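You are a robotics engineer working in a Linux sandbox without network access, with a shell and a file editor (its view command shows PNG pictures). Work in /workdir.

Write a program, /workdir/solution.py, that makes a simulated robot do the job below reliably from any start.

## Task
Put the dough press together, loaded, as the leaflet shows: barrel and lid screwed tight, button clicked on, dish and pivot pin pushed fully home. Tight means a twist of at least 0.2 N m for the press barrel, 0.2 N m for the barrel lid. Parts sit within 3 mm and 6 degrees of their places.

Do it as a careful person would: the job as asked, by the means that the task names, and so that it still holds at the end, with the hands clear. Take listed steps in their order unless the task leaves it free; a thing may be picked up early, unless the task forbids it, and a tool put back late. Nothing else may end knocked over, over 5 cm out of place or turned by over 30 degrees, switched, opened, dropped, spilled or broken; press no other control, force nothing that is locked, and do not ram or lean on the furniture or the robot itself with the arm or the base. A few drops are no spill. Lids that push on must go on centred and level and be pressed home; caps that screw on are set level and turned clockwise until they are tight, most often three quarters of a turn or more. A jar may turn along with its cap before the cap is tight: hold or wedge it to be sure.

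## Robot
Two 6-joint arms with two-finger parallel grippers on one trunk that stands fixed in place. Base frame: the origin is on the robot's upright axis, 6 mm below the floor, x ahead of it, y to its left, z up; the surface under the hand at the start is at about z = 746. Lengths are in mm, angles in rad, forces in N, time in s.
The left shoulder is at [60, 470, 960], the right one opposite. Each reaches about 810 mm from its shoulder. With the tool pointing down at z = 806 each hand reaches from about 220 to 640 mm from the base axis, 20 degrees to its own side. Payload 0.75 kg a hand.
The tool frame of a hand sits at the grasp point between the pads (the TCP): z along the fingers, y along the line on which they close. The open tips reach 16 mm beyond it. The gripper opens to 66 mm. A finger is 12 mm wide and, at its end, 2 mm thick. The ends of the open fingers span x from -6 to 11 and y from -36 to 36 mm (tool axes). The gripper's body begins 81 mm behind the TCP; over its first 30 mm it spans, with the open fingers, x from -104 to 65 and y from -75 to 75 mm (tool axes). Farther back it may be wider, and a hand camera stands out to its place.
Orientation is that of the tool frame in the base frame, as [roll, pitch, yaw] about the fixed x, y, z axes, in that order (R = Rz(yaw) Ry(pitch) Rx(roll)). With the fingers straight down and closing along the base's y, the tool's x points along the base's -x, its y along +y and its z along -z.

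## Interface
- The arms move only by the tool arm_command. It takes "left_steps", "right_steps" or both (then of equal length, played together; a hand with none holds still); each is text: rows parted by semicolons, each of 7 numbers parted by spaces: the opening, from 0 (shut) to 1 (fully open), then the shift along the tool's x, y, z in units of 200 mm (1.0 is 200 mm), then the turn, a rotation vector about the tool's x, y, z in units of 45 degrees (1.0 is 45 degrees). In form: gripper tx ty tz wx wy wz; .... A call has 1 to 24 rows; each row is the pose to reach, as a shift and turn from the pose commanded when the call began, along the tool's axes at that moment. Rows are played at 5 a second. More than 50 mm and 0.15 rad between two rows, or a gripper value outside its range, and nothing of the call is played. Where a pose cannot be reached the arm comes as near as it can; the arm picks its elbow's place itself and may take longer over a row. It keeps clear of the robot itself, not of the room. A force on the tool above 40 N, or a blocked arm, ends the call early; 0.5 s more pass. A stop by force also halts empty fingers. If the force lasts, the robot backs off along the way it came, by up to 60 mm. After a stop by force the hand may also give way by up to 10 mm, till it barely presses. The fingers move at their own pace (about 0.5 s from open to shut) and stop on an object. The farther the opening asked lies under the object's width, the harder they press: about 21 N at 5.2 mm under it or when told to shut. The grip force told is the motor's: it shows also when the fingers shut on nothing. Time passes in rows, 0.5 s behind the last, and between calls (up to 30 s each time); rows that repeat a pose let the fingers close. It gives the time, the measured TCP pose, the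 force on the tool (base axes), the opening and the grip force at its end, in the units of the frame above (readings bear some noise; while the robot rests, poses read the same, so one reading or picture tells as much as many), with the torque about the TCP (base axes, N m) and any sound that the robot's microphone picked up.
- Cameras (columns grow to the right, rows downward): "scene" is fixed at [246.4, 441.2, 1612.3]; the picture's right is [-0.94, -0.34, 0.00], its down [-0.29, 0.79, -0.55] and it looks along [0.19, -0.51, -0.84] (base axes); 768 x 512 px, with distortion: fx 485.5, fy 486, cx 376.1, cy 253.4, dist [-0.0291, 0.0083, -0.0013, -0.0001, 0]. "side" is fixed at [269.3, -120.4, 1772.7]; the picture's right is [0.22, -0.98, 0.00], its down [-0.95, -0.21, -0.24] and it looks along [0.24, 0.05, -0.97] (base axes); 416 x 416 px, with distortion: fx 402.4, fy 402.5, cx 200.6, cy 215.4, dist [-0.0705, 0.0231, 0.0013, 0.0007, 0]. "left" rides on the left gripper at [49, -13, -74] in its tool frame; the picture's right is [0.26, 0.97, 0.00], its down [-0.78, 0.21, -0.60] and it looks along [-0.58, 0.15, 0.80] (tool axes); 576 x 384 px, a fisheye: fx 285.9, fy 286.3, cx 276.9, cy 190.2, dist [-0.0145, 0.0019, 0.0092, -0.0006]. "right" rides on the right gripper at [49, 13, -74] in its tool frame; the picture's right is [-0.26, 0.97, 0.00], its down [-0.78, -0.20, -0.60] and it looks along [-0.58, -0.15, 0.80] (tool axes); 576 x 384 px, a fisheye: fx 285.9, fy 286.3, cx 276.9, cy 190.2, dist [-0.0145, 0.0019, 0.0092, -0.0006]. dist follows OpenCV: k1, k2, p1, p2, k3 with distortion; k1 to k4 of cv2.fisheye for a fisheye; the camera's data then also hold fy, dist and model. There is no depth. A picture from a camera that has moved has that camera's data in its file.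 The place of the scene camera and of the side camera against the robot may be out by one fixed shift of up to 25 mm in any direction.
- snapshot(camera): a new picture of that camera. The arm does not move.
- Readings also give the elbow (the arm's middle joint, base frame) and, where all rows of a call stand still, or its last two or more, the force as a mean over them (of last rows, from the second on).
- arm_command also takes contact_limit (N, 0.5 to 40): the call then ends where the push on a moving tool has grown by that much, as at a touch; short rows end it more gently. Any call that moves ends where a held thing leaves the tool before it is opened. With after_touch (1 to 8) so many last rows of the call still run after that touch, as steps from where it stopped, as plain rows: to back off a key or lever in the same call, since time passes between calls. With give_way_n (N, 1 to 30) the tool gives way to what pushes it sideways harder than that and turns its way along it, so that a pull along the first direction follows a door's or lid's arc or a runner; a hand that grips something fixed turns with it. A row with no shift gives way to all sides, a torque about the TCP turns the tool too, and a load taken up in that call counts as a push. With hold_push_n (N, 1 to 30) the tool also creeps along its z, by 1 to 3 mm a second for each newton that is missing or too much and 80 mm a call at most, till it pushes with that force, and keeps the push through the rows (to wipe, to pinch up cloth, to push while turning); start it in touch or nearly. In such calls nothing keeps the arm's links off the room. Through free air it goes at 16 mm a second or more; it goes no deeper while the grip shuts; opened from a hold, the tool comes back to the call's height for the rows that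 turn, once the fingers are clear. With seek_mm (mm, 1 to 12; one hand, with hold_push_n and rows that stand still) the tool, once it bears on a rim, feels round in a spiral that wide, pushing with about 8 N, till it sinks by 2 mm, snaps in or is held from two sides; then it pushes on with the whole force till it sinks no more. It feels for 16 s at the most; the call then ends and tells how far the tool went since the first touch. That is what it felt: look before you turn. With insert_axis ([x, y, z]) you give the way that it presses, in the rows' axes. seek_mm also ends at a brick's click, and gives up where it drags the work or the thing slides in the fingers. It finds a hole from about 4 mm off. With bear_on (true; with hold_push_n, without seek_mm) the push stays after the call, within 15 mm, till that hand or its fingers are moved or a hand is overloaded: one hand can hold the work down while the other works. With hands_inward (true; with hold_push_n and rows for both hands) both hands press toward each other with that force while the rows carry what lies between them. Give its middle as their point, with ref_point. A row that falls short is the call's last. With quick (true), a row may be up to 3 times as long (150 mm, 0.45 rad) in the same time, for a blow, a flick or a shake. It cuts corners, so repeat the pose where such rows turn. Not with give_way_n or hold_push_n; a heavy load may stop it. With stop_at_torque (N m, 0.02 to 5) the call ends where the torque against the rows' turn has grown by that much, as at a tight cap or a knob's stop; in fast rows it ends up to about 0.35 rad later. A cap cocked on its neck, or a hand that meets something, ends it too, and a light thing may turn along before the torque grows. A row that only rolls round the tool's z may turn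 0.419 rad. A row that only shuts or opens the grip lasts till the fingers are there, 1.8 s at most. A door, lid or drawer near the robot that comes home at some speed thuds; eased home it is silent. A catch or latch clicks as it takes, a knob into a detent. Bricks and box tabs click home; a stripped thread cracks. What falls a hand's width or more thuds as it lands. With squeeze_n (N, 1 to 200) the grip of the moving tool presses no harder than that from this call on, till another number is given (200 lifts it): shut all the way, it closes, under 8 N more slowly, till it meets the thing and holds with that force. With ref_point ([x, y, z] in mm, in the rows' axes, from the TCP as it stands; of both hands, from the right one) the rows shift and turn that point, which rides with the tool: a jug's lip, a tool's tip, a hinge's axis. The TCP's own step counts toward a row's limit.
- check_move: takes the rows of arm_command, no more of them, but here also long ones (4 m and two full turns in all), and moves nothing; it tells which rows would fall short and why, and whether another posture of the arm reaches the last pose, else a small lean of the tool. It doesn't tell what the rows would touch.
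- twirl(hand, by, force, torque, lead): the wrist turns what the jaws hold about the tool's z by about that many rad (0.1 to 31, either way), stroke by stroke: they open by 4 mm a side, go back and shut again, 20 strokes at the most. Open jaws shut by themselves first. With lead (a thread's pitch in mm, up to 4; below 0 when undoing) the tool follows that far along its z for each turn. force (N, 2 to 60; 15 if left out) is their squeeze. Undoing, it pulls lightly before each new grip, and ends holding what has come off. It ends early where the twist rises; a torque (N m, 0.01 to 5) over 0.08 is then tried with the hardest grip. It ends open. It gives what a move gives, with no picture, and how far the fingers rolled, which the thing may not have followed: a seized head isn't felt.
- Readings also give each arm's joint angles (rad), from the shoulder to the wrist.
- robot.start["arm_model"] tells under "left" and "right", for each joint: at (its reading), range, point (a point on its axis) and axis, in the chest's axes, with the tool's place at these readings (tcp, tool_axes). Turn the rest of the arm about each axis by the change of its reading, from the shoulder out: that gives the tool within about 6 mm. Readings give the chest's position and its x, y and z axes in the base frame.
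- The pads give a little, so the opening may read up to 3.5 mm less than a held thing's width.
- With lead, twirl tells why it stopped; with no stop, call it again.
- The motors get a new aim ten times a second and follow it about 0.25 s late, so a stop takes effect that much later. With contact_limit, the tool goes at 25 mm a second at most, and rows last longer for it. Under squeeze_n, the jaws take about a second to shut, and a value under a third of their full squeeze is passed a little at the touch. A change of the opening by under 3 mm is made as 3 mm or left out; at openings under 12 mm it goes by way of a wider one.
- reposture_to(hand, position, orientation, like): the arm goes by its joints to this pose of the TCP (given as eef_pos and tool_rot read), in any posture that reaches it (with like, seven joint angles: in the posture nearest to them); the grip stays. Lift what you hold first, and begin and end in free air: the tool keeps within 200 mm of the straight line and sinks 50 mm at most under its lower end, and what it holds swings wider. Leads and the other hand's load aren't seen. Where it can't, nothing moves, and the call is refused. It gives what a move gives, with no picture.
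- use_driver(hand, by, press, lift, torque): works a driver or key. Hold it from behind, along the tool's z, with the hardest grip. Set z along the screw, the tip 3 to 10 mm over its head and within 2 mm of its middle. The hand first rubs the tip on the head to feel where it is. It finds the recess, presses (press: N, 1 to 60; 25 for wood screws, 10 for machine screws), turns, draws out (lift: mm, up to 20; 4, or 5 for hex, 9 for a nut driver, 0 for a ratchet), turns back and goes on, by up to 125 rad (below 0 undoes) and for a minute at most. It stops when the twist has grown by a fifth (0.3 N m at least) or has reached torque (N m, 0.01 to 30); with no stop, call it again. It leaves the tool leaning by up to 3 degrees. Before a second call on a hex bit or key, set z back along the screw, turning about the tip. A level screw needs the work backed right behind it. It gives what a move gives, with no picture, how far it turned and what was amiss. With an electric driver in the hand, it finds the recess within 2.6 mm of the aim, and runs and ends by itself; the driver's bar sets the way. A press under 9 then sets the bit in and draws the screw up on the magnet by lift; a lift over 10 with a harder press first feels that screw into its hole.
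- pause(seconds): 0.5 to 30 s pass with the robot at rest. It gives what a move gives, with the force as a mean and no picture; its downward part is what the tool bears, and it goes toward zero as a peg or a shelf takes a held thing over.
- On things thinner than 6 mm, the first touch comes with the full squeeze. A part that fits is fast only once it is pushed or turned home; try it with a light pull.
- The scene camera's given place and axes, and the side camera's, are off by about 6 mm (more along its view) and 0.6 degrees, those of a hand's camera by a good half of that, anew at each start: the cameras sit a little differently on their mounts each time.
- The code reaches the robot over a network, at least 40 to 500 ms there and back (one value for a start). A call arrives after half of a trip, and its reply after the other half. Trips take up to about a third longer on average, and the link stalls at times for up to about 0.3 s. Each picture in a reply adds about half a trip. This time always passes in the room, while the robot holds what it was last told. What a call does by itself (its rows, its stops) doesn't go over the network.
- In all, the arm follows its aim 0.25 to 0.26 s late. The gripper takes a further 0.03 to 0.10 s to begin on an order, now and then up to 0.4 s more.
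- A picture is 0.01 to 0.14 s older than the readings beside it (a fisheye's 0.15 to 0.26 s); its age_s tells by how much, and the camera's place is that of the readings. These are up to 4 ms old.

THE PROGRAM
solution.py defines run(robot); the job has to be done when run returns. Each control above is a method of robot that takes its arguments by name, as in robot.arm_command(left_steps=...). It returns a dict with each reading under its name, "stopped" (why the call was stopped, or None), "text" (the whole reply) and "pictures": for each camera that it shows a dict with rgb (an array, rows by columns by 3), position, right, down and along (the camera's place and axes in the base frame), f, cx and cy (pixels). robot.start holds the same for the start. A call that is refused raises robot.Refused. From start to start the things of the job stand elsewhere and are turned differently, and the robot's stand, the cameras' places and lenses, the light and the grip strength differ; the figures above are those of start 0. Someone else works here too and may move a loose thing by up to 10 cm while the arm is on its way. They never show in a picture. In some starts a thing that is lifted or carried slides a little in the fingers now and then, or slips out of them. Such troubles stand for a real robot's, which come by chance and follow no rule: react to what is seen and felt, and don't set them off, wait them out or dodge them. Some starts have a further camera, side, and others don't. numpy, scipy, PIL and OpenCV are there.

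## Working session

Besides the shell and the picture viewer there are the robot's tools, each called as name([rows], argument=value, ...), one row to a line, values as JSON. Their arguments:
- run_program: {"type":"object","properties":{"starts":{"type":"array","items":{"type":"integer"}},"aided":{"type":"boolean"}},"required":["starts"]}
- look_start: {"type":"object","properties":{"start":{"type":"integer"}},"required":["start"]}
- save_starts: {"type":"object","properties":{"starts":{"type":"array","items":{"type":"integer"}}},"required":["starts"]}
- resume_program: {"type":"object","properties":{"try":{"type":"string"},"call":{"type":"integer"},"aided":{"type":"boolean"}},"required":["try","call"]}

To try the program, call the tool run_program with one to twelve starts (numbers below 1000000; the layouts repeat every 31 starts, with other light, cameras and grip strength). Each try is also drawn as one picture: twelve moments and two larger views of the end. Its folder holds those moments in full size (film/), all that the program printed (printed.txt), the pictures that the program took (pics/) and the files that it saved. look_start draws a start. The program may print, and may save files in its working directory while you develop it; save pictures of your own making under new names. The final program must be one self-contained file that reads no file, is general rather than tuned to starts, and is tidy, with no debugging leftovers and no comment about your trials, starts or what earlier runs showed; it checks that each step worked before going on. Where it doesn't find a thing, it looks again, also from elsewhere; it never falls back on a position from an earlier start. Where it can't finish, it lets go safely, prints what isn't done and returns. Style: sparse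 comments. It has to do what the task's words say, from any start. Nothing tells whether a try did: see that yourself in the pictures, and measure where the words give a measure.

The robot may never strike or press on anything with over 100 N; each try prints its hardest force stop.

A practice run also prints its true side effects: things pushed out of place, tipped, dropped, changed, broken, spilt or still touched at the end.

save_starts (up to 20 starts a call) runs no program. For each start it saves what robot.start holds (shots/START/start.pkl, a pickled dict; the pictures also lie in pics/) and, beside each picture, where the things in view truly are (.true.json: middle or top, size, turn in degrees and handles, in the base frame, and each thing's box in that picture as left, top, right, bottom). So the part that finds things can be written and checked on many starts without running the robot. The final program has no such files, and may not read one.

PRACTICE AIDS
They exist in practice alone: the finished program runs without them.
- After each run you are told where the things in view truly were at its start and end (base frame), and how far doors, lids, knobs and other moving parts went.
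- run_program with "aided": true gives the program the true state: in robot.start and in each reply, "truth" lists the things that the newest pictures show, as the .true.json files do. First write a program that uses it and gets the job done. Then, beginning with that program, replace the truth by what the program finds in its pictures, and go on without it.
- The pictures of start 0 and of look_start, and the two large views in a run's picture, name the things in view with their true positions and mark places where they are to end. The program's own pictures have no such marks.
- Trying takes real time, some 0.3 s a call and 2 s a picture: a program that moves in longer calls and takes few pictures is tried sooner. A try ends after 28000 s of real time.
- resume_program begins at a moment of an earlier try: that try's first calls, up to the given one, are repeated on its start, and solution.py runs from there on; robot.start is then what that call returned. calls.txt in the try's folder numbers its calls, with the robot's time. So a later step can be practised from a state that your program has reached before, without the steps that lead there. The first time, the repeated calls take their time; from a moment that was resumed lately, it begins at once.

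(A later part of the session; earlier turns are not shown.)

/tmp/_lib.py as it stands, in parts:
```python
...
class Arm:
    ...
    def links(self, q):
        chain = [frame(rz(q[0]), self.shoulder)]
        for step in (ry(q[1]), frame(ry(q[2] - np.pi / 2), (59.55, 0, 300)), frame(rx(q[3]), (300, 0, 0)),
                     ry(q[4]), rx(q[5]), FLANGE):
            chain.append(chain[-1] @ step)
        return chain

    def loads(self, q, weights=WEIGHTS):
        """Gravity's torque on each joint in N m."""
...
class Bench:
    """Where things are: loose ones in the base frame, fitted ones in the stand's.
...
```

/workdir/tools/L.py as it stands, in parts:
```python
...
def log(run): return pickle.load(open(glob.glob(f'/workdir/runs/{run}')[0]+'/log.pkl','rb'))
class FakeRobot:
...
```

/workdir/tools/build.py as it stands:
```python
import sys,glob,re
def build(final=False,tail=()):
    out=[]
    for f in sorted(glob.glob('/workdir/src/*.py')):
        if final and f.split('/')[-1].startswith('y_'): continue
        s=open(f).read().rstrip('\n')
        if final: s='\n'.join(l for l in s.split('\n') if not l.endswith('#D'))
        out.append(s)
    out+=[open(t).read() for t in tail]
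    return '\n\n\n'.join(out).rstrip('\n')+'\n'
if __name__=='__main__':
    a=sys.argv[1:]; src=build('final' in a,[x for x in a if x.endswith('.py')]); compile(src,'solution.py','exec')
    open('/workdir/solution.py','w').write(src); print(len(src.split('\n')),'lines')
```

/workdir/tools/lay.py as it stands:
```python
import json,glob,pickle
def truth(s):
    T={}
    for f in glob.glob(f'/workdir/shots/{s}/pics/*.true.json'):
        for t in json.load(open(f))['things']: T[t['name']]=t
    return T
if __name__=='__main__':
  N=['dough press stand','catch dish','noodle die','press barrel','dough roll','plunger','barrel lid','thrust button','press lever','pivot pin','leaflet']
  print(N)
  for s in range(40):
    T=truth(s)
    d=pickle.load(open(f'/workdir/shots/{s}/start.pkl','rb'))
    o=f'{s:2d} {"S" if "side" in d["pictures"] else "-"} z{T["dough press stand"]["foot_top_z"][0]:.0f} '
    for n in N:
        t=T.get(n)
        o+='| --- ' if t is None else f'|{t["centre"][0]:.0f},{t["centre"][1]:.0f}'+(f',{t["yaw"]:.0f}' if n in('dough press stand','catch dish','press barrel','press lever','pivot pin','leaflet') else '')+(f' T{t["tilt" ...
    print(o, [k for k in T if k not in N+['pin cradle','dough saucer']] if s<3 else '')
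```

```bash
cd /workdir && cat tools/pr.py tools/sum.py tools/ed.py tools/L.py; cat dev/t_run.py; python3 tools/sum.py '045_start*' x | cut -c1-260
```

```text
"""pr.py RUN step : compact glide/TRUE table"""
import sys,re
t=open(f'/workdir/runs/{sys.argv[1]}/out.txt').read()
i=t.index('===== the '+sys.argv[2]); j=t.find('=====',i+8); lo,hi=(int(v) for v in (sys.argv[3:5] or (0,99999)))
out=[]
for l in t[i:j].split('\n')[1:]:
    if not l or not l.split()[0].isdigit() or not lo<=int(l.split()[0])<=hi: continue
    l=re.sub(r'-?\d+\.\d*',lambda m:f'{float(m[0]):.1f}'.removesuffix('.0') if 'score' not in l else m[0],l); l=re.sub(r' +',' ',l).replace('[ ','[').replace(' ]',']')
    m=re.match(r'(\d+) glide (\w)\w+ (\[.*?\]) miss (\[.*?\]) \[.*?\] F (\[.*?\]) \[.*?\] w (\S+) ?(.*)',l)
    if m: l=f'{m[1]}{m[2]} {m[3]} m{m[4]} F{m[5]} {m[7]}'
    if ' TRUE ' in l: out[-1]+=' T:'+l.split(' TRUE ')[1]
    else: out.append(l[:150])
print('\n'.join(out))
"""sum.py GLOB : key lines of runs"""
import sys,glob,re
for d in sorted(glob.glob('/workdir/runs/'+sys.argv[1])):
    t=open(d+'/out.txt').read(); out=[]; fin=False
    for l in t.split('\n'):
        w=l.split(); fin|='FINAL' in l
        l=re.sub(r' +',' ',l).replace('[ ','[').replace(' ]',']')
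        if 'TROUBLE' in l: out.append('\n  !'+re.sub(r"TROUBLE \w+\(|; the commanded pose is now the measured one|the (left|right) arm stopped: ",'',l)[:170]+'\n  ')
        elif 'CHECKPOINT' in l: out.append('%s@%s'%(w[2].split('_')[1][:3],w[0]))
        elif 'TIGHTEN' in l: v=re.search(r'\[(.*)\]',l)[1].split(); out.append('T'+v[-1])
        elif 'JAB' in l: out.append('J'+w[2])
        elif 'ASIDE' in l: out.append('~'+w[2][:3])
        elif 'DRAW' in l: out.append('<'+w[2][:3])
        elif ' feed ' in l and not re.search(r'\[-?0\. -?0\. -?0\.\]$',l): out.append('c')
        elif 'SEEN' in l and w[2] in ('lever','pin','dish'): out.append('%s%s'%(w[2][:3],re.sub(r'(\.\d)\d',r'\1',re.search(r'\[.*?\]',l)[0])))
        elif 'Traceback' in l: out.append(t[t.index('Traceback'):].split('\n\n')[0][-500:]); break
        elif fin and 'TRUE' in l and w[2]!='stand' and len(sys.argv)>2: out.append(('\n  =' if w[2]=='dish' else '')+re.sub(r'\.(?=[ \]])','',l.split('TRUE ')[1]).replace(' yaw ','y').replace(' tilt ','t'))
    print(d.split('/')[-1],re.sub(r'(c )+',lambda m:'c%d '%(len(m[0])//2),' '.join(out)))
def ed(f,*pairs):
    p='/workdir/'+(f if '/' in f else __import__('glob').glob('/workdir/src/'+f+'*')[0][9:]); s=open(p).read()
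    for a,b in zip(pairs[::2],pairs[1::2]):
        if isinstance(a,tuple):
            i=s.index(a[0]); j=s.index(a[1],i) if a[1] else len(s); s=s[:i]+b+s[j:]
        else:
            assert s.count(a)==1,(f,s.count(a),a); s=s.replace(a,b)
    open(p,'w').write(s)
import os; os.environ['OMP_NUM_THREADS']=os.environ['OPENBLAS_NUM_THREADS']='1'
import sys,pickle,glob,json,time; sys.path[:0]=['/workdir/tools']
import build as _b
_s=_b.build(); open('/tmp/_lib.py','w').write(_s); exec(compile(_s,'/tmp/_lib.py','exec'),globals())
from mont import mont
from lay import truth
np.set_printoptions(precision=2,suppress=True,linewidth=170)
def snaps(run): return [l for l in pickle.load(open(glob.glob(f'/workdir/runs/{run}*')[0]+'/log.pkl','rb')) if l[0]=='snap']
def rpose(r,h): return frame(Rotation.from_euler('xyz',r[h+'_tool_rot']).as_matrix(),r[h+'_eef_pos'])
def draw(pic,fits,sc=3,box=None,size=None,flip=True):
    fits=fits if isinstance(fits,list) else [fits]
    U=np.concatenate([(f.outline if hasattr(f,'outline') else f).pixels for f in fits]+[np.zeros((0,2))])
    if box is None: box=(*np.maximum(U.min(0)-10,0),*np.minimum(U.max(0)+10,pic.size)) if len(U) else (0,0,*pic.size)
    if size: sc=size/max(box[2]-box[0],box[3]-box[1])
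    im=cv2.resize((255*(pic.data['rgb'][:,:,::-1]/255.)**.7).astype(np.uint8),None,fx=sc,fy=sc,interpolation=cv2.INTER_CUBIC)
    for f in fits:
        o=f.outline if hasattr(f,'outline') else f
        for j,(u,kd) in enumerate(zip(o.pixels,o.kind)):
            good=hasattr(f,'miss') and len(f.miss)==len(o.pixels) and abs(f.miss[j])<1.2 and f.trust[j]>.08
            cv2.circle(im,tuple(int(v) for v in (u+.5)*sc*16-8),16,((0,255,0) if kd!='crease' else (255,255,0)) if good else (255,0,255),-1,cv2.LINE_AA,4)
    b=(np.array(box)*sc).astype(int); im=im[b[1]:b[3],b[0]:b[2]]
    return (im[::-1,::-1] if flip else im).copy()
def bundle(make,par,views,free,rounds=6,R=3,sig=.8,spread=(10,10,10,5,5,5),step=3.1,quiet=False):
    """views: dict(p=Picture,T=pose in cam,T0=prior,b=blockers,kw=extra args of make,g=group id sharing a pose correction)"""
    Pr=np.diag(1/(np.array(spread,float)*[1,1,1,1.75,1.75,1.75])**2); m=len(free)
    for v in views: v.setdefault('T0',v['T'])
    for it in range(rounds):
        H=np.eye(m)*.5; g=np.zeros(m); G={}; tot=[]
        for i,v in enumerate(views):
            kw=v.get('kw',{}); p,T=v['p'],v['T']; sh=make(par,**kw); S=Outline(p,sh,T,v.get('b',()),step)
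            if len(S.points)<5: continue
            pos,w=S.candidates(p,R); eye=inv(T)[:3,3]
            f=lambda T,P:((p.project(place(T,P))-S.pixels)*S.normal).sum(1)
            A=np.array([(f(T@twist(d*TWIST_UNITS*1e-3),S.points)-f(T@twist(-d*TWIST_UNITS*1e-3),S.points))/2e-3 for d in np.eye(6)]).T; B=[]
            for k in free:
                P2=np.concatenate([e[0] for s in make({**par,k:par[k]+1e-4},**kw) for e in s.edges(eye,step)])
                B.append(f(T,P2[S.keep])/1e-4 if len(P2)==len(S.keep) else np.zeros(len(A)))
            B=np.array(B).T; B[np.abs(B)>60]=0
            q=w/(1+(pos/sig)**2)**2; r=pos[np.arange(len(q)),q.argmax(1)]; q=q.max(1); tot.append(((abs(r)<1.2)&(q>.08)).mean()); q=q/sig**2
            e=G.setdefault(v.get('g',i),dict(aa=Pr.copy(),ab=0,ar=-Pr@(untwist(inv(v['T0'])@T)/TWIST_UNITS),v=[]))
            e['aa']+=A.T@(A*q[:,None]); e['ab']+=A.T@(B*q[:,None]); e['ar']+=A.T@(q*r); e['v'].append(v)
            H+=B.T@(B*q[:,None]); g+=B.T@(q*r)
        for e in G.values(): e['i']=inv(e['aa']); H-=e['ab'].T@e['i']@e['ab']; g-=e['ab'].T@e['i']@e['ar']
        d=np.linalg.solve(H,g)
        for k,x in zip(free,d): par[k]+=x
        for e in G.values():
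            for v in e['v']: v['T']=v['T']@twist(e['i']@(e['ar']-e['ab']@d)*TWIST_UNITS)
    if not quiet: print('inl %.2f'%np.mean(tot),' '.join(f'{k}={par[k]:.2f}({s:.2f})' for k,s in zip(free,np.sqrt(np.diag(inv(H))))))
def log(run): return pickle.load(open(glob.glob(f'/workdir/runs/{run}')[0]+'/log.pkl','rb'))
class FakeRobot:
    def __init__(s,n): s.start=pickle.load(open(f'/workdir/shots/{n}/start.pkl','rb'))
def P(l):
    d=dict(l[3])
    if isinstance(d['rgb'],bytes): d['rgb']=cv2.imdecode(np.frombuffer(d['rgb'],np.uint8),1)
    return Picture(d)
def shots(run): return [l for l in log(run) if l[0]=='snap']
import glob as _g
_run, _attempt, _Bench = run, attempt, Bench


def attempt(bench, step, *more):
    _attempt(bench, step, *more)
    bench.left.send([bench.left.order])
    names = lambda d: {t.name: p for t, p in d.items()}
    arms = [{k: v for k, v in vars(a).items() if k not in ('robot', 'reply', 'partner', 'held', 'picture')} for a in bench.arms]
    rest = {k: v for k, v in vars(bench).items() if k not in ('robot', 'arms', 'left', 'right', 'loose', 'fitted', 'calibration')}
    t = bench.left.reply['t']
    pickle.dump(dict(step=step.__name__, calls=CALLS[0], key=np.r_[bench.left.q, bench.right.q], t=t, arms=arms, loose=names(bench.loose), fitted=names(bench.fitted), rest=rest,
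                     state=bench.calibration.state, cov=bench.calibration.covariance) | dict(rest=rest | dict(ground=(bench.ground.solid.ends, bench.ground.at))), open(f'cp_{CALLS[0]}_{step.__name__}.pkl', 'wb'))
    note('CHECKPOINT', step.__name__, t, 'cpu', time.process_time()); save_log()


def run(robot):
    global Bench, wake
    robot = Counting(robot)
    if robot.start['t'] > 1:
        robot.start.setdefault('pictures', {})
        for s in ('left', 'right'):
            robot.start['pictures'][s] = pickle.load(open('/workdir/shots/0/start.pkl', 'rb'))['pictures'][s]
        bench = _Bench(robot); key = np.r_[bench.left.q, bench.right.q]
        cp = min((pickle.load(open(f, 'rb')) for f in _g.glob('/workdir/runs/*/cp_*.pkl')), key=lambda c: 100 * abs(c['key'] - key).max() + abs(c['t'] - robot.start['t']))
        note('RESUME', cp['step'], cp['t'], robot.start['t'], abs(cp['key'] - key).max() * 1000)
        by = {t.name: t for t in NAMES}; CALLS[0] = cp['calls']
        for a, d in zip(bench.arms, cp['arms']):
            vars(a).update(d); a.adrift = True
        cp['rest'].pop('either_end', 0); vars(bench).update(cp['rest']); bench.ground = Placed(Box('none', *bench.ground[0].T), bench.ground[1])
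        bench.loose, bench.fitted = ({by[k]: v for k, v in cp[w].items()} for w in ('loose', 'fitted'))
        bench.calibration.state, bench.calibration.covariance = cp['state'], cp['cov']
        Bench, wake = lambda robot: bench, lambda bench: None
        for name in list(STEPS):
            if STEPS.pop(name).__name__ == cp['step']: break
    try:
        _run(robot)
    except Exception as e:
        import traceback; note(traceback.format_exc()); print('FAILED', repr(e))
    if TRUTH:
        robot.snapshot(camera='scene'); note('FINAL'); tell(STAND, *SEATS)
    save_log()
045_start23 ~die ~plu sta@110 dis[0.2 -0.8 0.5] dis@147 die@171 T0.36 bar@274 dou@300 plu@329 T0.38 lid@436 J22 but@472 ~lev lev[-0.7 -0.4 -1.8] lev@521 pin[-0.8 -2.2 -0.8] pin[-0.6 0.0 -0.2] pin@571 
  =dish [1.5 -21.4 23]y-180t0 [15 32] die [0.3 0.1 72]y90t0 [65 79] barrel [0.3 0.1 100]y-118t0 [62 138] dough [-2 0.1 99]y-67t0 [79 119] plunger [0.3 0.1 146]y-107t0 [118 175] lid [0.3 0.1 142]y-25t0 [132 151] button [-0.2 1 175]y19t0 [167 184] lever [-15.4 0
045_start24 ~die sta@78 dis[0.8 0.3 0.3] dis@112 die@134 ~bar T0.46 bar@264 dou@288 ~plu plu@338 
  !347 'stopped in row 6 (left hand): the held thing left the tool') screw_lid_on>lower>line_up>travel>follow>send
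   T0.07 T0.45 lid@486 J22 but@520 ~lev lev[1.5 0.3 0.2] lev@569 c12 
  !619 'the pin does not go in') push_pin_home
   ~pin pin[-0.5 -0.4 -0.1] pin@697 
  =dish [1 -21.3 24]y0t0 [15 32] die [0.5 0.3 72]y150t0 [65 80] barrel [0.5 0.3 100]y157t0 [62 138] dough [1.3 0.9 100]y-45t0 [80 120] plunger [0.5 0.3 148]y-13t0 [120 177] lid [0.5 0.3 142]y104t0 [133 152] button [-0.1 1.1 178]y19t0 [170 186] lever [-15.1 1.6
045_start25 ~bar ~die sta@122 dis[0.2 0.0 0.5] dis@157 die@184 ~bar T0.39 bar@319 dou@343 plu@370 T0.41 lid@472 J22 but@506 ~lev lev[-0.7 -0.4 -1.4] lev@553 pin[-1.1 -1.1 -0.2] pin@585 
  =dish [0.9 -21.5 24]y0t0 [15 32] die [-0.3 -0 72]y119t0 [65 80] barrel [-0.3 -0 100]y-128t0 [62 138] dough [-1.3 1.7 99]y-97t0 [79 119] plunger [-0.3 -0 147]y163t0 [118 176] lid [-0.3 -0 142]y169t0 [133 152] button [-0.3 -0 176]y126t0 [167 184] lever [-16.1 
045_start26 ~die ~but ~bar sta@161 dis[1.1 -0.1 1.] dis@195 die@220 T0.5 bar@322 dou@346 plu@376 T0.65 lid@480 J22 but@513 lev[-2.3 -0.1 -1.4] lev@545 c12 
  !595 'the pin does not go in') push_pin_home
   ~pin c12 
  !688 'the pin does not go in') push_pin_home
   ~pin c60 
  !893 'the pin does not go in') push_pin_home
   ~pin 
  !941 'no free way for the left arm') push_pin_home>fetch>pick>take_hold>travel>route
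   
  !981 'no free way for the left arm') push_pin_home>fetch>pick>take_hold>travel>route
   
  !1019 'no free way for the left arm') push_pin_home>fetch>pick>take_hold>travel>route
   
  =dish [1.7 -21.1 24]y-180t0 [15 32] die [-0.5 -0.6 73]y60t0 [65 80] barrel [-0.1 0.8 101]y-173t0 [63 139] dough [0.4 -0.1 100]y-10t0 [79 120] plunger [-0.1 0.8 148]y-180t0 [119 176] lid [-0.1 0.8 142]y-45t0 [133 152] button [-0.1 0.8 176]y-140t0 [168 185] le
045_start27 sta@81 dis[0.4 -0.6 -0.0] dis@119 die@141 ~bar T0.48 bar@375 dou@400 plu@428 T0.38 lid@526 
  !529 'the button is not where it was') click_button_on>lower>fetch>pick>take_hold
   J22 but@598 ~lev lev[0.0 -0.2 0.4] lev@646 pin[-0.4 -0.8 -0.1] pin@677 
  =dish [0.9 -21.5 24]y-180t0 [15 32] die [0.2 -0.9 72]y45t0 [65 80] barrel [-0.3 -0 100]y-176t0 [62 138] dough [-1.5 -1.9 99]y-96t0 [79 119] plunger [0.5 0.5 147]y74t0 [118 175] lid [-0.3 -0 142]y45t0 [133 152] button [0.5 0.5 177]y108t0 [169 185] lever [-14.
045_start28 
  !14 'out of reach') take_stock><genexpr>>measure_stand>views_of>view_from>travel>follow>send
   
  !16 'out of reach') take_stock><genexpr>>measure_stand>views_of>view_from>travel>follow>send
   
  !18 'out of reach') take_stock><genexpr>>measure_stand>views_of>view_from>travel>follow>send
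   
  !20 'out of reach') take_stock><genexpr>>measure_stand>views_of>view_from>travel>follow>send
   
  !22 'out of reach') take_stock><genexpr>>measure_stand>views_of>view_from>travel>follow>send
   
  !24 'out of reach') take_stock><genexpr>>measure_stand>views_of>view_from>travel>follow>send
   
  =dish [-31.9 128.2 8]y89t0 [0 17] die [304.8 -103 7]y-100t0 [0 14] barrel [241.8 129.8 28]y-121t90 [0 57] dough [118.5 219.3 25]y-75t0 [5 45] plunger [31.7 -165 28]y-73t0 [0 57] lid [117 -360.9 9]y6t0 [0 19] button [290.1 -297.3 8]y96t0 [0 16] lever [186.4 -
045_start29 ~bar ~plu sta@122 
  !125 'the dish is not where it was') slide_dish_in>fetch>pick>take_hold
   dis[0.5 -0.2 1.0] dis@195 die@217 T0.35 bar@314 dou@338 plu@367 T0.44 lid@465 J22 but@499 ~lev 
  !526 'stopped in row 4 (left hand): the force on the tool passed its limit at 40 N (the readings are from after the stop)') lay_lever_in>line_up>travel>follow>send
   ~lev 
  !531 'out of reach') back_off>put_by>set_down>glide>follow>send
   ~lev 
  !537 'a pose is beyond the left arm') back_off>put_by>set_down>glide
   ~lev 
  !586 'a pose is beyond the left arm') lay_lever_in>fetch_lever>put_by>set_down>glide
   ~lev 
  !589 'a pose is beyond the left arm') back_off>put_by>set_down>glide
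   ~lev 
  !592 'a pose is beyond the left arm') back_off>put_by>set_down>glide
   ~lev 
  =dish [-0.1 -22.1 23]y0t0 [15 32] die [0.4 -0.1 72]y-152t0 [65 79] barrel [0.4 -0.1 100]y128t0 [62 138] dough [1.6 1.7 99]y-58t0 [79 119] plunger [0.4 -0.1 148]y-74t0 [119 176] lid [0.4 -0.1 142]y119t0 [132 151] button [0.4 -0.1 176]y-171t0 [168 185] lever [
045_start30 ~dis ~dis sta@125 dis[1.0 -0.1 0.7] dis@159 die@181 T0.44 bar@276 dou@299 plu@328 ~lid 
  !350 'the grip missed the lid') screw_lid_on>lower>fetch>pick>take_hold
   T0.41 lid@482 J22 but@516 ~lev lev[-0.2 -0.4 -0.9] lev@562 c29 
  !648 'the pin does not go in') push_pin_home
   ~pin c18 tempt(bench, step, *more)
    ~~~~~~~~^^^^^^^^^^^^^^^^^^^^
  File "solution.py", line 2169, in attempt
    return step(bench)
  File "solution.py", line 1899, in push_pin_home
    if not feed(arm, line_up(bench, arm, seat), way, (25, 0, 0), 2, 3, 7):
           ~~~~^^^^^^^^^^^^^^^^^^^^^^^^^^^^^^^^^^^^^^^^^^^^^^^^^^^^^^^^^^
  File "solution.py", line 1419, in feed
    aside = place(swing(UP, way), FEELERS[tries])
                                  ~~~~~~~^^^^^^^
IndexError: list index out of range
045_start31 ~bar ~lid ~die sta@149 dis[1.4 -0.2 0.6] dis@183 die@206 T0.37 bar@312 dou@337 plu@369 ~lid T0.39 lid@482 J22 but@516 ~lev ~lev c8 lev[0.1 0.6 -0.5] lev@595 pin[-0.9 -1.4 -0.0] pin[-0.6 -0.2 -0.0] pin@652 
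  =dish [1.2 -21.6 24]y0t0 [15 32] die [-0.1 -0.8 72]y-121t0 [65 80] barrel [-0.1 -0.8 101]y144t0 [63 139] dough [0.1 0.2 100]y-27t0 [80 120] plunger [-1.1 -0.6 148]y41t0 [120 177] lid [-0.1 -0.8 142]y-105t0 [133 152] button [-1.1 -0.6 177]y-129t0 [169 185] le
045_start35 ~lid ~but sta@109 dis[1.1 -0.3 0.5] dis@142 die@165 <bar ~bar T0.38 bar@414 dou@438 plu@463 ~lid T0.55 lid@577 J22 J28 but@611 <lev ~lev c12 
  !686 'the lever does not go in') lay_lever_in
   ~lev 
  !689 'stopped in row 14 (left hand): the force on the tool passed its limit at 40 N (the readings are from after the stop)') back_off>put_by>set_down>travel>follow>send
   ~lev c12 
  !783 'the lever does not go in') lay_lever_in
   ~lev c12 
  !874 'the lever does not go in') lay_lever_in
   ~lev lev[-0.1 -0.1 -1.5] lev@946 c41 tempt(bench, step, *more)
    ~~~~~~~~^^^^^^^^^^^^^^^^^^^^
  File "solution.py", line 2169, in attempt
    return step(bench)
  File "solution.py", line 1899, in push_pin_home
    if not feed(arm, line_up(bench, arm, seat), way, (25, 0, 0), 2, 3, 7):
           ~~~~^^^^^^^^^^^^^^^^^^^^^^^^^^^^^^^^^^^^^^^^^^^^^^^^^^^^^^^^^^
  File "solution.py", line 1419, in feed
    aside = place(swing(UP, way), FEELERS[tries])
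                                  ~~~~~~~^^^^^^^
IndexError: list index out of range
045_start38 ~bar ~lid sta@109 dis[0.2 -0.2 0.6] dis@143 die@169 T0.42 bar@270 dou@294 plu@328 T0.41 lid@435 J22 but@469 <lev ~lev lev[0.1 -0.0 -1.6] lev@527 pin[-0.6 -2.5 -0.1] pin[-0.6 -0.2 -0.1] pin@573 
  =dish [0.3 -24.5 23]y179t0 [15 32] die [-0.9 -1.1 72]y45t0 [65 79] barrel [-0.3 -0.3 100]y134t0 [62 138] dough [-0.3 -0.3 99]y-73t0 [79 119] plunger [-1.1 0.3 147]y129t0 [118 175] lid [-0.3 -0.3 142]y54t0 [132 151] button [-1.1 0.3 175]y-90t0 [167 184] lever
045_start39 ~lev ~lev ~plu ~but ~bar sta@209 dis[-1.9 -0.0 0.7] dis@244 die@269 ~bar T0.39 bar@399 dou@424 plu@450 T0.39 lid@552 J22 but@583 ~lev c11 lev[-0.3 -0.3 -1.6] lev@647 pin[-0.7 -0.4 -0.2] pin@680 
  =dish [-1.5 -21.3 23]y-179t0 [15 32] die [-0.9 0.2 72]y60t0 [65 79] barrel [0 -0 100]y147t0 [62 138] dough [-2.6 1.7 99]y-11t0 [79 119] plunger [-0.9 0.2 147]y167t0 [118 176] lid [0 -0 142]y111t0 [132 151] button [-0.9 0.2 176]y175t0 [168 184] lever [-16.2 1
```

```bash
cd /workdir && python3 tools/pr.py 045_start26 pin 545 596 | cut -c1-200 | grep -v ' fit ' | head -60; cat src/g_parts.py | sed -n 1,90p
```

```text
545 FETCH pin right tilt -12 cost 0.7 seat 0.3 0.3
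546 travel left [380 440 977.6] q [-0.1 -0.2 2.1 0 1.1 -0.2] vias 0 miss [1.2 -0 1.2] w 66 
547 travel right [435.2 -114.5 819] q [0.8 0.7 1.3 -0.2 1.1 1.6] vias 0 miss [-1.5 -0.7 0.1] w 66 
549r [436.3 -114 812.8] m[-0.5 -0.1 0.3] F[-7.6 -7.9 0.3] 
550r [436.3 -114 781.8] m[0.2 -0.9 -0.4] F[1.5 2.4 2.3] 
551r [436.3 -114 773.8] m[0 0.1 0.3] F[1.9 2 2.1] 
552 grip right 0 18.2 33 
553r [436.3 -114 818.8] m[1.2 1.1 0.2] F[-1.8 -1.1 -5.5] 
554 held pin score 0.64 0.40 n 55 moved [0.12 -0.12 -0.93] [0.1 0.96 0.47]
555 travel right [245.6 -40.3 971.8] q [1.2 0.4 1.3 -0.2 1.5 1.8] vias 2 miss [-1.5 1.5 0] w 18.2 
556r [251.7 -43.6 951.8] m[-0.4 0.6 -0.2] F[0.1 2.8 3.7] 
557 held pin score 0.79 0.50 n 71 moved [-0.02 0.11 0.02] [0.13 0.7 0.59]
558r [255.4 -44.8 952.8] m[-0 -0.3 -0.1] F[4 8.6 -1.1] 
559 held pin score 0.79 0.50 n 71 moved [0. 0.02 0.] [0.01 0.2 0.04]
560r [260.1 -47.2 952.9] m[0.4 0.3 -0.1] F[1.4 6 -2.2] 
561r [261.8 -48.1 952.9] m[0.2 0.4 0.4] F[3.4 10.1 0]  T:pin [71 -41 194] yaw 0 tilt 87 [181 208]
562r [267.9 -51.4 952.9] m[-2.9 0.8 -0.1] F[2.1 13.6 0.7] 
562 feed 32 [-0.2 -0.4 -0.2] [0 0 0] T:pin [71.3 -37.4 194] yaw 0 tilt 88 [180 207]
563r [271.5 -53.3 952.9] m[-5.9 2.1 -0.6] F[0.2 14.3 0.8] 
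563 feed 31.3 [-0.3 -0.6 -0.8] [0 0 0] T:pin [72.2 -36.9 193] yaw 1 tilt 88 [180 207]
564r [263.6 -48.5 953.4] m[2 -2 -0.6] F[-3.8 -12.6 -3.2] 
565r [273.1 -53.7 953.4] m[-7 2.6 -1.5] F[-0.4 12 0] 
565 feed 30.8 [-0.2 -0.4 -1.1] [0 0 0] T:pin [71.7 -36 193] yaw 1 tilt 88 [180 206]
566r [264.1 -48.5 954] m[2.1 -2.3 -1.6] F[-1.9 -12.1 -3.6] 
567r [274.4 -54.1 954] m[-7.9 3.1 -1.8] F[-1.6 12 0.2] 
567 feed 30.6 [-0.1 -0.2 -0.9] [0 0 0] T:pin [71.7 -36 193] yaw 1 tilt 88 [180 206]
568r [264.7 -47.9 953.3] m[1.6 -2.8 -1.4] F[-3.2 -12.1 -3.1] 
569r [275.8 -54 953.3] m[-8.9 2.9 -1.1] F[-1.1 11.9 0.8] 
569 feed 30.2 [-0.1 -0.1 -0.8] [0.3 0.6 -1.2] T:pin [71.2 -35.2 193] yaw 1 tilt 88 [180 206]
570r [265.1 -48.1 955.7] m[1.4 -2.7 -2.7] F[-2.8 -12.3 -4.9] 
571r [276.9 -54.6 955.7] m[-10.2 3.3 -2.3] F[-0.9 14.4 -0.6] 
571 feed 30.3 [-0.1 -0.2 0.2] [0.1 0.1 1.4] T:pin [71.2 -35.2 194] yaw 1 tilt 89 [181 207]
572r [264.5 -48.8 954] m[1.9 -2.3 -1.1] F[-1.9 -12.1 -2.4] 
573r [276.5 -55.4 954] m[-9.6 3.8 -0.8] F[-1 12.6 1.2] 
573 feed 30.1 [-0.2 -0.3 -0.1] [-0.5 -0.8 -1] T:pin [71.2 -35.2 194] yaw 1 tilt 89 [181 206]
574r [265.7 -47.2 954.7] m[1.3 -3.5 -1.9] F[-3.4 -13.4 -3.5] 
575r [277.5 -53.7 954.7] m[-10.2 2.7 -1.7] F[-2.6 10.4 0.1] 
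575 feed 29.9 [-0 -0.1 -0.4] [0.7 1.2 0.3] T:pin [71.2 -35.2 194] yaw 0 tilt 89 [181 206]
576r [264.9 -48.8 955.4] m[1.8 -2.6 -0.3] F[2 -1.1 -6.2] 
577r [276.8 -55.4 955.4] m[-9.7 3.7 -0.1] F[-0.6 11.3 1] 
577 feed 29.9 [-0.3 -0.5 2.1] [-0.6 -1.1 0.6] T:pin [72.1 -34.7 195] yaw 2 tilt 92 [182 208]
578r [266.1 -46.9 951.5] m[1.6 -3.2 1.8] F[-3.2 -12.7 0.4] 
579r [277.9 -53.4 951.5] m[-10.2 3 0.7] F[-3 8.8 2.4] 
579 feed 29.9 [0.3 0.6 -1.1] [0.7 1.2 -2.5] T:pin [70.7 -34.3 193] yaw 0 tilt 89 [180 205]
580r [265.5 -47.9 955.9] m[1.8 -2.9 -1.2] F[1.2 -4.4 -8.2] 
581r [277.4 -54.4 955.9] m[-9.8 3.4 -0.9] F[-2 11.7 1.7] 
581 feed 29.7 [0.1 0.2 1.7] [-0.1 -0.1 2.8] T:pin [71.2 -35.2 195] yaw 1 tilt 91 [182 208]
582r [265.1 -49 951.2] m[2.5 -1.8 1.9] F[-0.2 -1.2 5.3] 
583r [276.9 -55.5 951.2] m[-9.2 4.2 2] F[-2.2 11.7 3] 
583 feed 29.4 [0.1 0.3 -0.1] [-0.5 -0.9 -2.6] T:pin [71.2 -35.2 194] yaw 1 tilt 90 [181 206]
584r [266.5 -47.1 954.1] m[1.4 -3.3 -1.2] F[-3.7 -13.8 -1.9] 
585r [278.3 -53.6 954.1] m[-10.6 2.7 -1.9] F[-1.9 11.3 0.8] 
585 feed 29.6 [0.1 0.2 -1.1] [1 1.8 1.9] T:pin [71.2 -35.2 193] yaw 0 tilt 89 [180 206]
586r [264.6 -50.2 953.3] m[2.8 -1.1 -0.9] F[7.2 8.9 -1.1] 
587r [276.5 -56.8 953.3] m[-9.4 4.5 -1] F[0.1 15.3 0.2] 
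587 feed 29.5 [-0.3 -0.6 -0.9] [-1.3 -2.4 -0.8] T:pin [72.1 -34.7 193] yaw 1 tilt 89 [181 206]
588r [266.7 -46.6 953.7] m[1.2 -4 -1.4] F[-4.2 -14.6 -2.4] 
589r [278.6 -53.1 953.7] m[-10.3 2.4 -2.7] F[-2.1 10.9 0] 
589 feed 29.3 [0.2 0.4 -2.4] [1.3 2.4 -0.5] T:pin [70.7 -34.3 193] yaw -1 tilt 87 [179 206]
590r [265.1 -49.9 957] m[2.1 -1.9 -5] F[6.6 8.7 -4.3] 
# ---------------------------------------------------------------- the things

def pinches(point, azimuths, tilts, depth=0):
    """Grasps with the pads at the point, or depth mm past it, as the tool's poses in the part's frame."""
    return [aimed(point, rad(azimuth), rad(tilt)) @ shift(z=depth) @ inv(PAD) for azimuth in azimuths for tilt in tilts]


class Thing:
    """rests are its poses on the table, the usual one first; twins are the turns that leave it the same.

    It can be lifted by its grasps, and slid by its drags.
    """

    def __init__(self, name, shape, rests=(np.eye(4),), twins=(np.eye(4),), width=0., grasps=(), drags=(), squeeze=200, weight=0):
        self.name, self.shape, self.rests, self.twins, self.weight = name, shape, rests, twins, weight
        self.width, self.grasps, self.drags, self.squeeze, self.opening = width, grasps, drags, squeeze, min(OPEN, width + 18)
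        eyes = np.array([(1, 1, 1), (-1, -1, 1), (1, -1, -1), (-1, 1, -1)]) * 900.
        points = np.concatenate([edge[0] for solid in shape for eye in eyes for edge in solid.edges(eye, 12)])
        self.points = points[np.unique((points / 4).round(), axis=0, return_index=True)[1]]
        self.middle = (points.min(0) + points.max(0)) / 2
        self.radius = norm(points - self.middle, axis=1).max()

    def gap(self, pose, points, limit=60.):
        local = (points - pose[:3, 3]) @ pose[:3, :3]
        local = local[norm(local - self.middle, axis=1) < self.radius + limit]
        return min(limit, *(solid.gap(local).min() for solid in self.shape)) if len(local) else limit

    def fills(self, width):
        return -(10 if self.squeeze < 10 else 5) < width - self.width < 4

    def spins_at(self, pose):
        return self.twins is SPINS and abs(pose[2, 2]) > .9


FLIP = rx(np.pi)
SPINS = rz(rad(np.arange(0, 360, 15)))
TILTS = (0, 12, 22, 32, 42, 50, -15, -30)

# The stand's origin lies on the table under the ring, with the column towards +x.
PIVOT = shift(72.3, 0, 193.5)
STAND = Thing('stand', [
    Box('red', (-60, 105), (-75, 65), (3.7, 13), 1), Box('red', (56.8, 89.8), (-12.95, 12.95), (13, 175.4), 1),
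    Box('red', (58.5, 90.1), (7, 13.4), (175.4, 205.8)), Box('red', (58.5, 90.1), (-7, -13.4), (175.4, 205.8)),
    Box('red', (81, 91.3), (-7, 7), (175.4, 204.2)), Box('red', (30, 56.8), (-10.9, 10.9), (44.7, 61)),
    Tube('red', 32, (50.3, 61.2), 20), Tube('steel', 24.35, (61.2, 69.1), 19.75),
    Box('red', (-34, -31), (-71, 42), (13, 16.5)), Box('red', (31, 34), (-71, 42), (13, 16.5)),
    Box('red', (-31, 31), (36.8, 42.3), (13, 21.5)),
    *(Placed(Holes(3.7), PIVOT @ shift(y=-13.4 * side) @ rx(side * np.pi / 2)) for side in (-1, 1))])

DISH_RIMS = [Rim('white', (27.6, 56.6), 7.9, 17, 1, 0), Rim('white', (24.9, 53.9), 5.2, 17, -1, 0),
             Rim('grey', (26.3, 55.3), 6.9, 1, 1, -1)]
DISH = Thing('dish', DISH_RIMS + [Hull(np.concatenate([edge[0] for rim in DISH_RIMS[::2] for edge in rim.edges(None, 6)]))],
             twins=SPINS[::12], width=55, grasps=pinches((0, -40, 11), (90, 270), (0, 12, 22, 32, -15, -30)))
DIE = Thing('die', [Tube('grey', 23.8, (3.8, 14.4), bevel=.6), Tube('grey', 19, (0, 3.8)),
                    Placed(Holes(1.15, np.concatenate([circle(max(1, 6 * i), 5.75 * i) for i in range(4)])), shift(z=14.4))],
            twins=SPINS, width=47.6, grasps=pinches((0, 0, 12), [0], TILTS), weight=.7)
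BARREL_GRASPS = pinches((0, 0, 9), [0], (-35, -45, -55, -65, 35, 45, 55), 12)
BARREL = Thing('barrel', [Tube('gold', 28.45, (-38, 38), 25.1, .5)],
               [shift(z=28.7) @ ry(np.pi / 2), shift(z=38), shift(z=38) @ FLIP], SPINS, 57,
               BARREL_GRASPS + [FLIP @ grasp for grasp in BARREL_GRASPS],
               [end @ rz(rad(roll)) @ grasp for end, roll, z in itertools.product((np.eye(4), FLIP), (0, 5, 10), (-29, 0, 29))
                for grasp in pinches((0, 0, z), [0], range(-140, -30, 10))], weight=3.7)
DOUGH = Thing('dough', [Tube('green', 21.7, (4.5, 36.2)), Tube('green', 17.6, (40, 40.2)), Tube('green', 17.6, (0, .2))],
              twins=SPINS, width=43.4, grasps=pinches((0, 0, 33), [0], TILTS), squeeze=4)
PLUNGER = Thing('plunger', [Tube('white', 24.7, (0, 7.2), bevel=.6), Tube('grey', 6, (7.2, 57), bevel=1.5)],
                twins=SPINS, width=12, grasps=pinches((0, 0, 36), [0], TILTS))
LID = Thing('lid', [Tube('gold', 28.8, (5.2, 19), 6.6, 1), Tube('gold', 24, (0, 5.2), 6.6)],
            twins=SPINS, width=57.2, grasps=pinches((0, 0, 14), [0], TILTS), weight=2)
BUTTON = Thing('button', [Tube('black', 13.85, (0, 16.3), bevel=.8)],
               twins=SPINS, width=27.7, grasps=pinches((0, 0, 10), [0], TILTS))
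LEVER_HOLE = shift(88.2)
LEVER = Thing('lever', [Box('red', (-24.2, 96.2), (-6.1, 6.1), (-7.85, 7.85), .6), Ball('black', 13.95, (-81.5, 0, 0)),
                        Placed(Tube('grey', 5.5, (-69, -24.2)), ry(np.pi / 2)),
                        *(Placed(Holes(3.45), LEVER_HOLE @ shift(y=-6.1 * side) @ rx(side * np.pi / 2)) for side in (-1, 1))],
              [shift(z=11) @ ry(rad(2.2))], width=12.2, grasps=pinches((12, 0, 1), (0, 180), TILTS + (-42,)),
              drags=[rx(rad(roll)) @ grasp for roll in (0, -13, 13, -24, 24) for x in (-15, 50, 86)
                     for grasp in pinches((x, 0, 2 + abs(roll) / 6), (0, 180), TILTS[:6])], weight=2.3)
PIN = Thing('pin', placed([Tube('black', 9.75, (-25.5, -8.4), bevel=.8), Tube('grey', 3, (-8.4, 25.6), bevel=1)], ry(np.pi / 2)),
            [shift(z=9.75)], rx(rad([0, -12, 12, -24, 24])), 19.5, pinches((-17, 0, 0), (0, 180), TILTS))
CRADLE = Thing('cradle', [Box('wood', (-32.4, 27.8), (-25.2, 25.2), (0, 3)),
                          *(Box('wood', (7.9, 21.7), (3.4 * side, 25.2 * side), (3, 15.4)) for side in (-1, 1))])
IN_CRADLE, ON_SAUCER = shift(z=14.4), shift(z=5)
SAUCER = Thing('saucer', [Tube('white', 45, (9, 13), 36), Tube('white', 36, (0, 5))])
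LEAFLET = Thing('leaflet', [Placed(Box('white', (0, 3), (-210, 210), (0, 280)), ry(rad(20)))])
LANE = Thing('dish lane', [Box('none', (-30, 30), (-160, -75), (0, 20))])
COLUMN = Thing('column', STAND.shape[1:5])
FINGERS = Thing('fingers', [Tube('none', 30, (-60, -50)), Tube('none', 14, (6, 16))])
HAND = Thing('hand', [Box('none', *ends) for ends in PALM] + finger_solids(30))
```

```bash
cd /workdir && cat src/y_debug.py | sed -n 1,80p; cat > dev/stiff.py <<'EOF'
import sys; sys.path.insert(0,'/workdir/tools')
from L import *
b=Bench(FakeRobot(0)); A={'left':b.left,'right':b.right}
X=[];Y=[];G=[]
for run in ('045_start26','045_start30','045_start23','045_start24'):
    for l in log(run):
        if l[0]!='move' or l[5]['stopped']: continue
        _,side,before,orders,q,r=l; a=A[side]
        ch=np.array(a.links(q)); ax=ch[range(6),:3,(2,1,1,0,1,0)]; p=ch[-1,:3,3]
        F=np.array(r[side+'_contact_force']);M=np.array(r[side+'_moment'])
        tau=(np.cross(ax,(p-ch[:6,:3,3])/1000)@F)+ax@M
        X.append(orders[-1]-q);Y.append(tau);G.append(a.loads(q))
X,Y,G=map(np.array,(X,Y,G))
for j in range(6):
    D=np.c_[X[:,j],G[:,j],np.ones(len(X))]; w=np.ones(len(X))
    for _ in range(10):
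        c=np.linalg.lstsq(D*w[:,None],Y[:,j]*w,rcond=None)[0]; e=Y[:,j]-D@c; s=1.5*np.median(abs(e)); w=1/np.sqrt(1+(e/s/2)**2)
    print(j+1,c,s,np.percentile(X[:,j]*1000,[1,10,50,90,99]))
j=0
for lo in range(-26,26,3):
    m=(X[:,j]*1000>=lo)&(X[:,j]*1000<lo+3)
    if m.sum(): print(lo,m.sum(),np.percentile(Y[m,j],[10,50,90]))
EOF
python3 dev/stiff.py
```

```text
import pickle, time
LOG = []
np.set_printoptions(precision=2, suppress=True, linewidth=200)
OUT = []
TRUTH = {}


def save_log():
    pictures = [l for l in LOG if l[0] == 'snap']
    for l in pictures:
        if not isinstance(l[3]['rgb'], bytes):
            l[3]['rgb'] = cv2.imencode('.jpg', l[3]['rgb'], [cv2.IMWRITE_JPEG_QUALITY, 97, cv2.IMWRITE_JPEG_SAMPLING_FACTOR, 0x111111])[1].tobytes()
    pickle.dump(LOG, open('log.pkl', 'wb'))


def sound(reply):
    return ' '.join(l for l in reply['text'].split('\n') if not l.startswith(('left', 'right', 'chest', 't:', 'stops so')))


def note(*words):
    if OUT:
        print(CALLS[0], *(f'{w:.2f}' if isinstance(w, float) else w for w in words), file=OUT[0], flush=True)


CALLS = [0]


def where(e):
    import traceback
    return '>'.join(f.name for f in traceback.extract_tb(e.__traceback__)[1:])


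class Counting:
    def __init__(self, robot):
        self.robot, self.start, self.Refused = robot, robot.start, robot.Refused
        self.keep(robot.start)
        OUT.append(open('out.txt', 'w'))

    def keep(self, reply):
        TRUTH.update({t['name']: t for t in reply.get('truth', [])})
        return reply

    def __getattr__(self, name):
        def call(**words):
            CALLS[0] += 1
            return self.keep(getattr(self.robot, name)(**words))
        return call


def record(fit):
    o = fit.outline
    good = (abs(fit.miss) < 1.2) & (fit.trust > .08) if hasattr(fit, 'miss') and len(fit.miss) == len(o.pixels) else np.zeros(len(o.pixels), bool)
    return dict(pixels=o.pixels.astype(np.float32), crease=o.kind == 'crease', good=good, pose=fit.pose, score=fit.score)


NAMES = {STAND: 'dough press stand', DISH: 'catch dish', DIE: 'noodle die', BARREL: 'press barrel', DOUGH: 'dough roll', PLUNGER: 'plunger', LID: 'barrel lid',
         BUTTON: 'thrust button', LEVER: 'press lever', PIN: 'pivot pin', CRADLE: 'pin cradle', SAUCER: 'dough saucer', LEAFLET: 'leaflet'}


def true_poses(truth):
    z = truth['dough press stand']['foot_top_z'][0]
    out = {}
    for thing, name in NAMES.items():
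        t = truth.get('pivot pin' if thing is CRADLE else name)
        if t:
            ground = shift(*t['centre'][:2], z) @ rz(rad(t['yaw']))
            extra = {STAND: shift(-22.5, 5), PIN: rz(np.pi / 2), CRADLE: rz(np.pi / 2), DOUGH: shift(z=5), LEAFLET: rz(np.pi / 2) @ shift(-96)}.get(thing, np.eye(4))
            out[thing] = ground @ extra @ (IN_CRADLE if thing is PIN else thing.rests[0])
    return out


def tell(*things):
    if 'dough press stand' in TRUTH:
        S = true_poses(TRUTH)[STAND]
        for thing in [t for t in things if NAMES[t] in TRUTH]:
            t = TRUTH[NAMES[thing]]
            if thing is STAND:
                note('TRUE stand', S[:3, 3], t['yaw'], 'tilt', t['tilt'])
            else:
                note('TRUE', thing.name, place(inv(S), t['centre']).round(1), 'yaw', round(deg(wrap(rad(t['yaw']) - heading(S)))), 'tilt', t['tilt'], np.array(t['foot_top_z']) - S[2, 3])
1 [-139.8     0.     -0.04] 0.47821014083644375 [-22.52  -6.05  -0.47   4.46   9.08]
2 [-24.63   0.02  -0.63] 1.3283651327693615 [-57.5  -47.13 -10.26  -0.99   3.82]
3 [-233.13   -0.4     0.38] 1.4110210389176667 [-23.31 -15.97  -4.85   4.21  10.24]
4 [-32.92  -0.33   0.01] 0.2202799660504157 [-17.76  -8.95  -0.76   4.29  12.9 ]
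5 [-22.52  -0.31  -0.04] 1.7732746552916858 [-13.09  -7.91  -1.26   5.64  11.81]
6 [-6.33  0.42 -0.01] 0.0418745345332209 [-13.16  -6.42  -0.41   8.45  41.41]
-26 9 [3.81 4.14 4.33]
-23 91 [2.87 3.78 4.14]
-20 66 [1.87 2.49 3.28]
-17 23 [1.53 2.1  2.68]
-14 7 [1.31 2.56 2.89]
-11 8 [0.68 1.18 1.95]
-8 80 [-0.41  0.15  0.45]
-5 561 [-0.36  0.14  0.63]
-2 767 [-0.41  0.01  0.48]
1 576 [-0.6  -0.13  0.39]
4 216 [-1.48 -0.41  0.23]
7 67 [-2.   -1.34 -0.27]
10 5 [-1.98 -1.35 -0.66]
13 1 [-2.03 -2.03 -2.03]
25 1 [-5.46 -5.46 -5.46]
```

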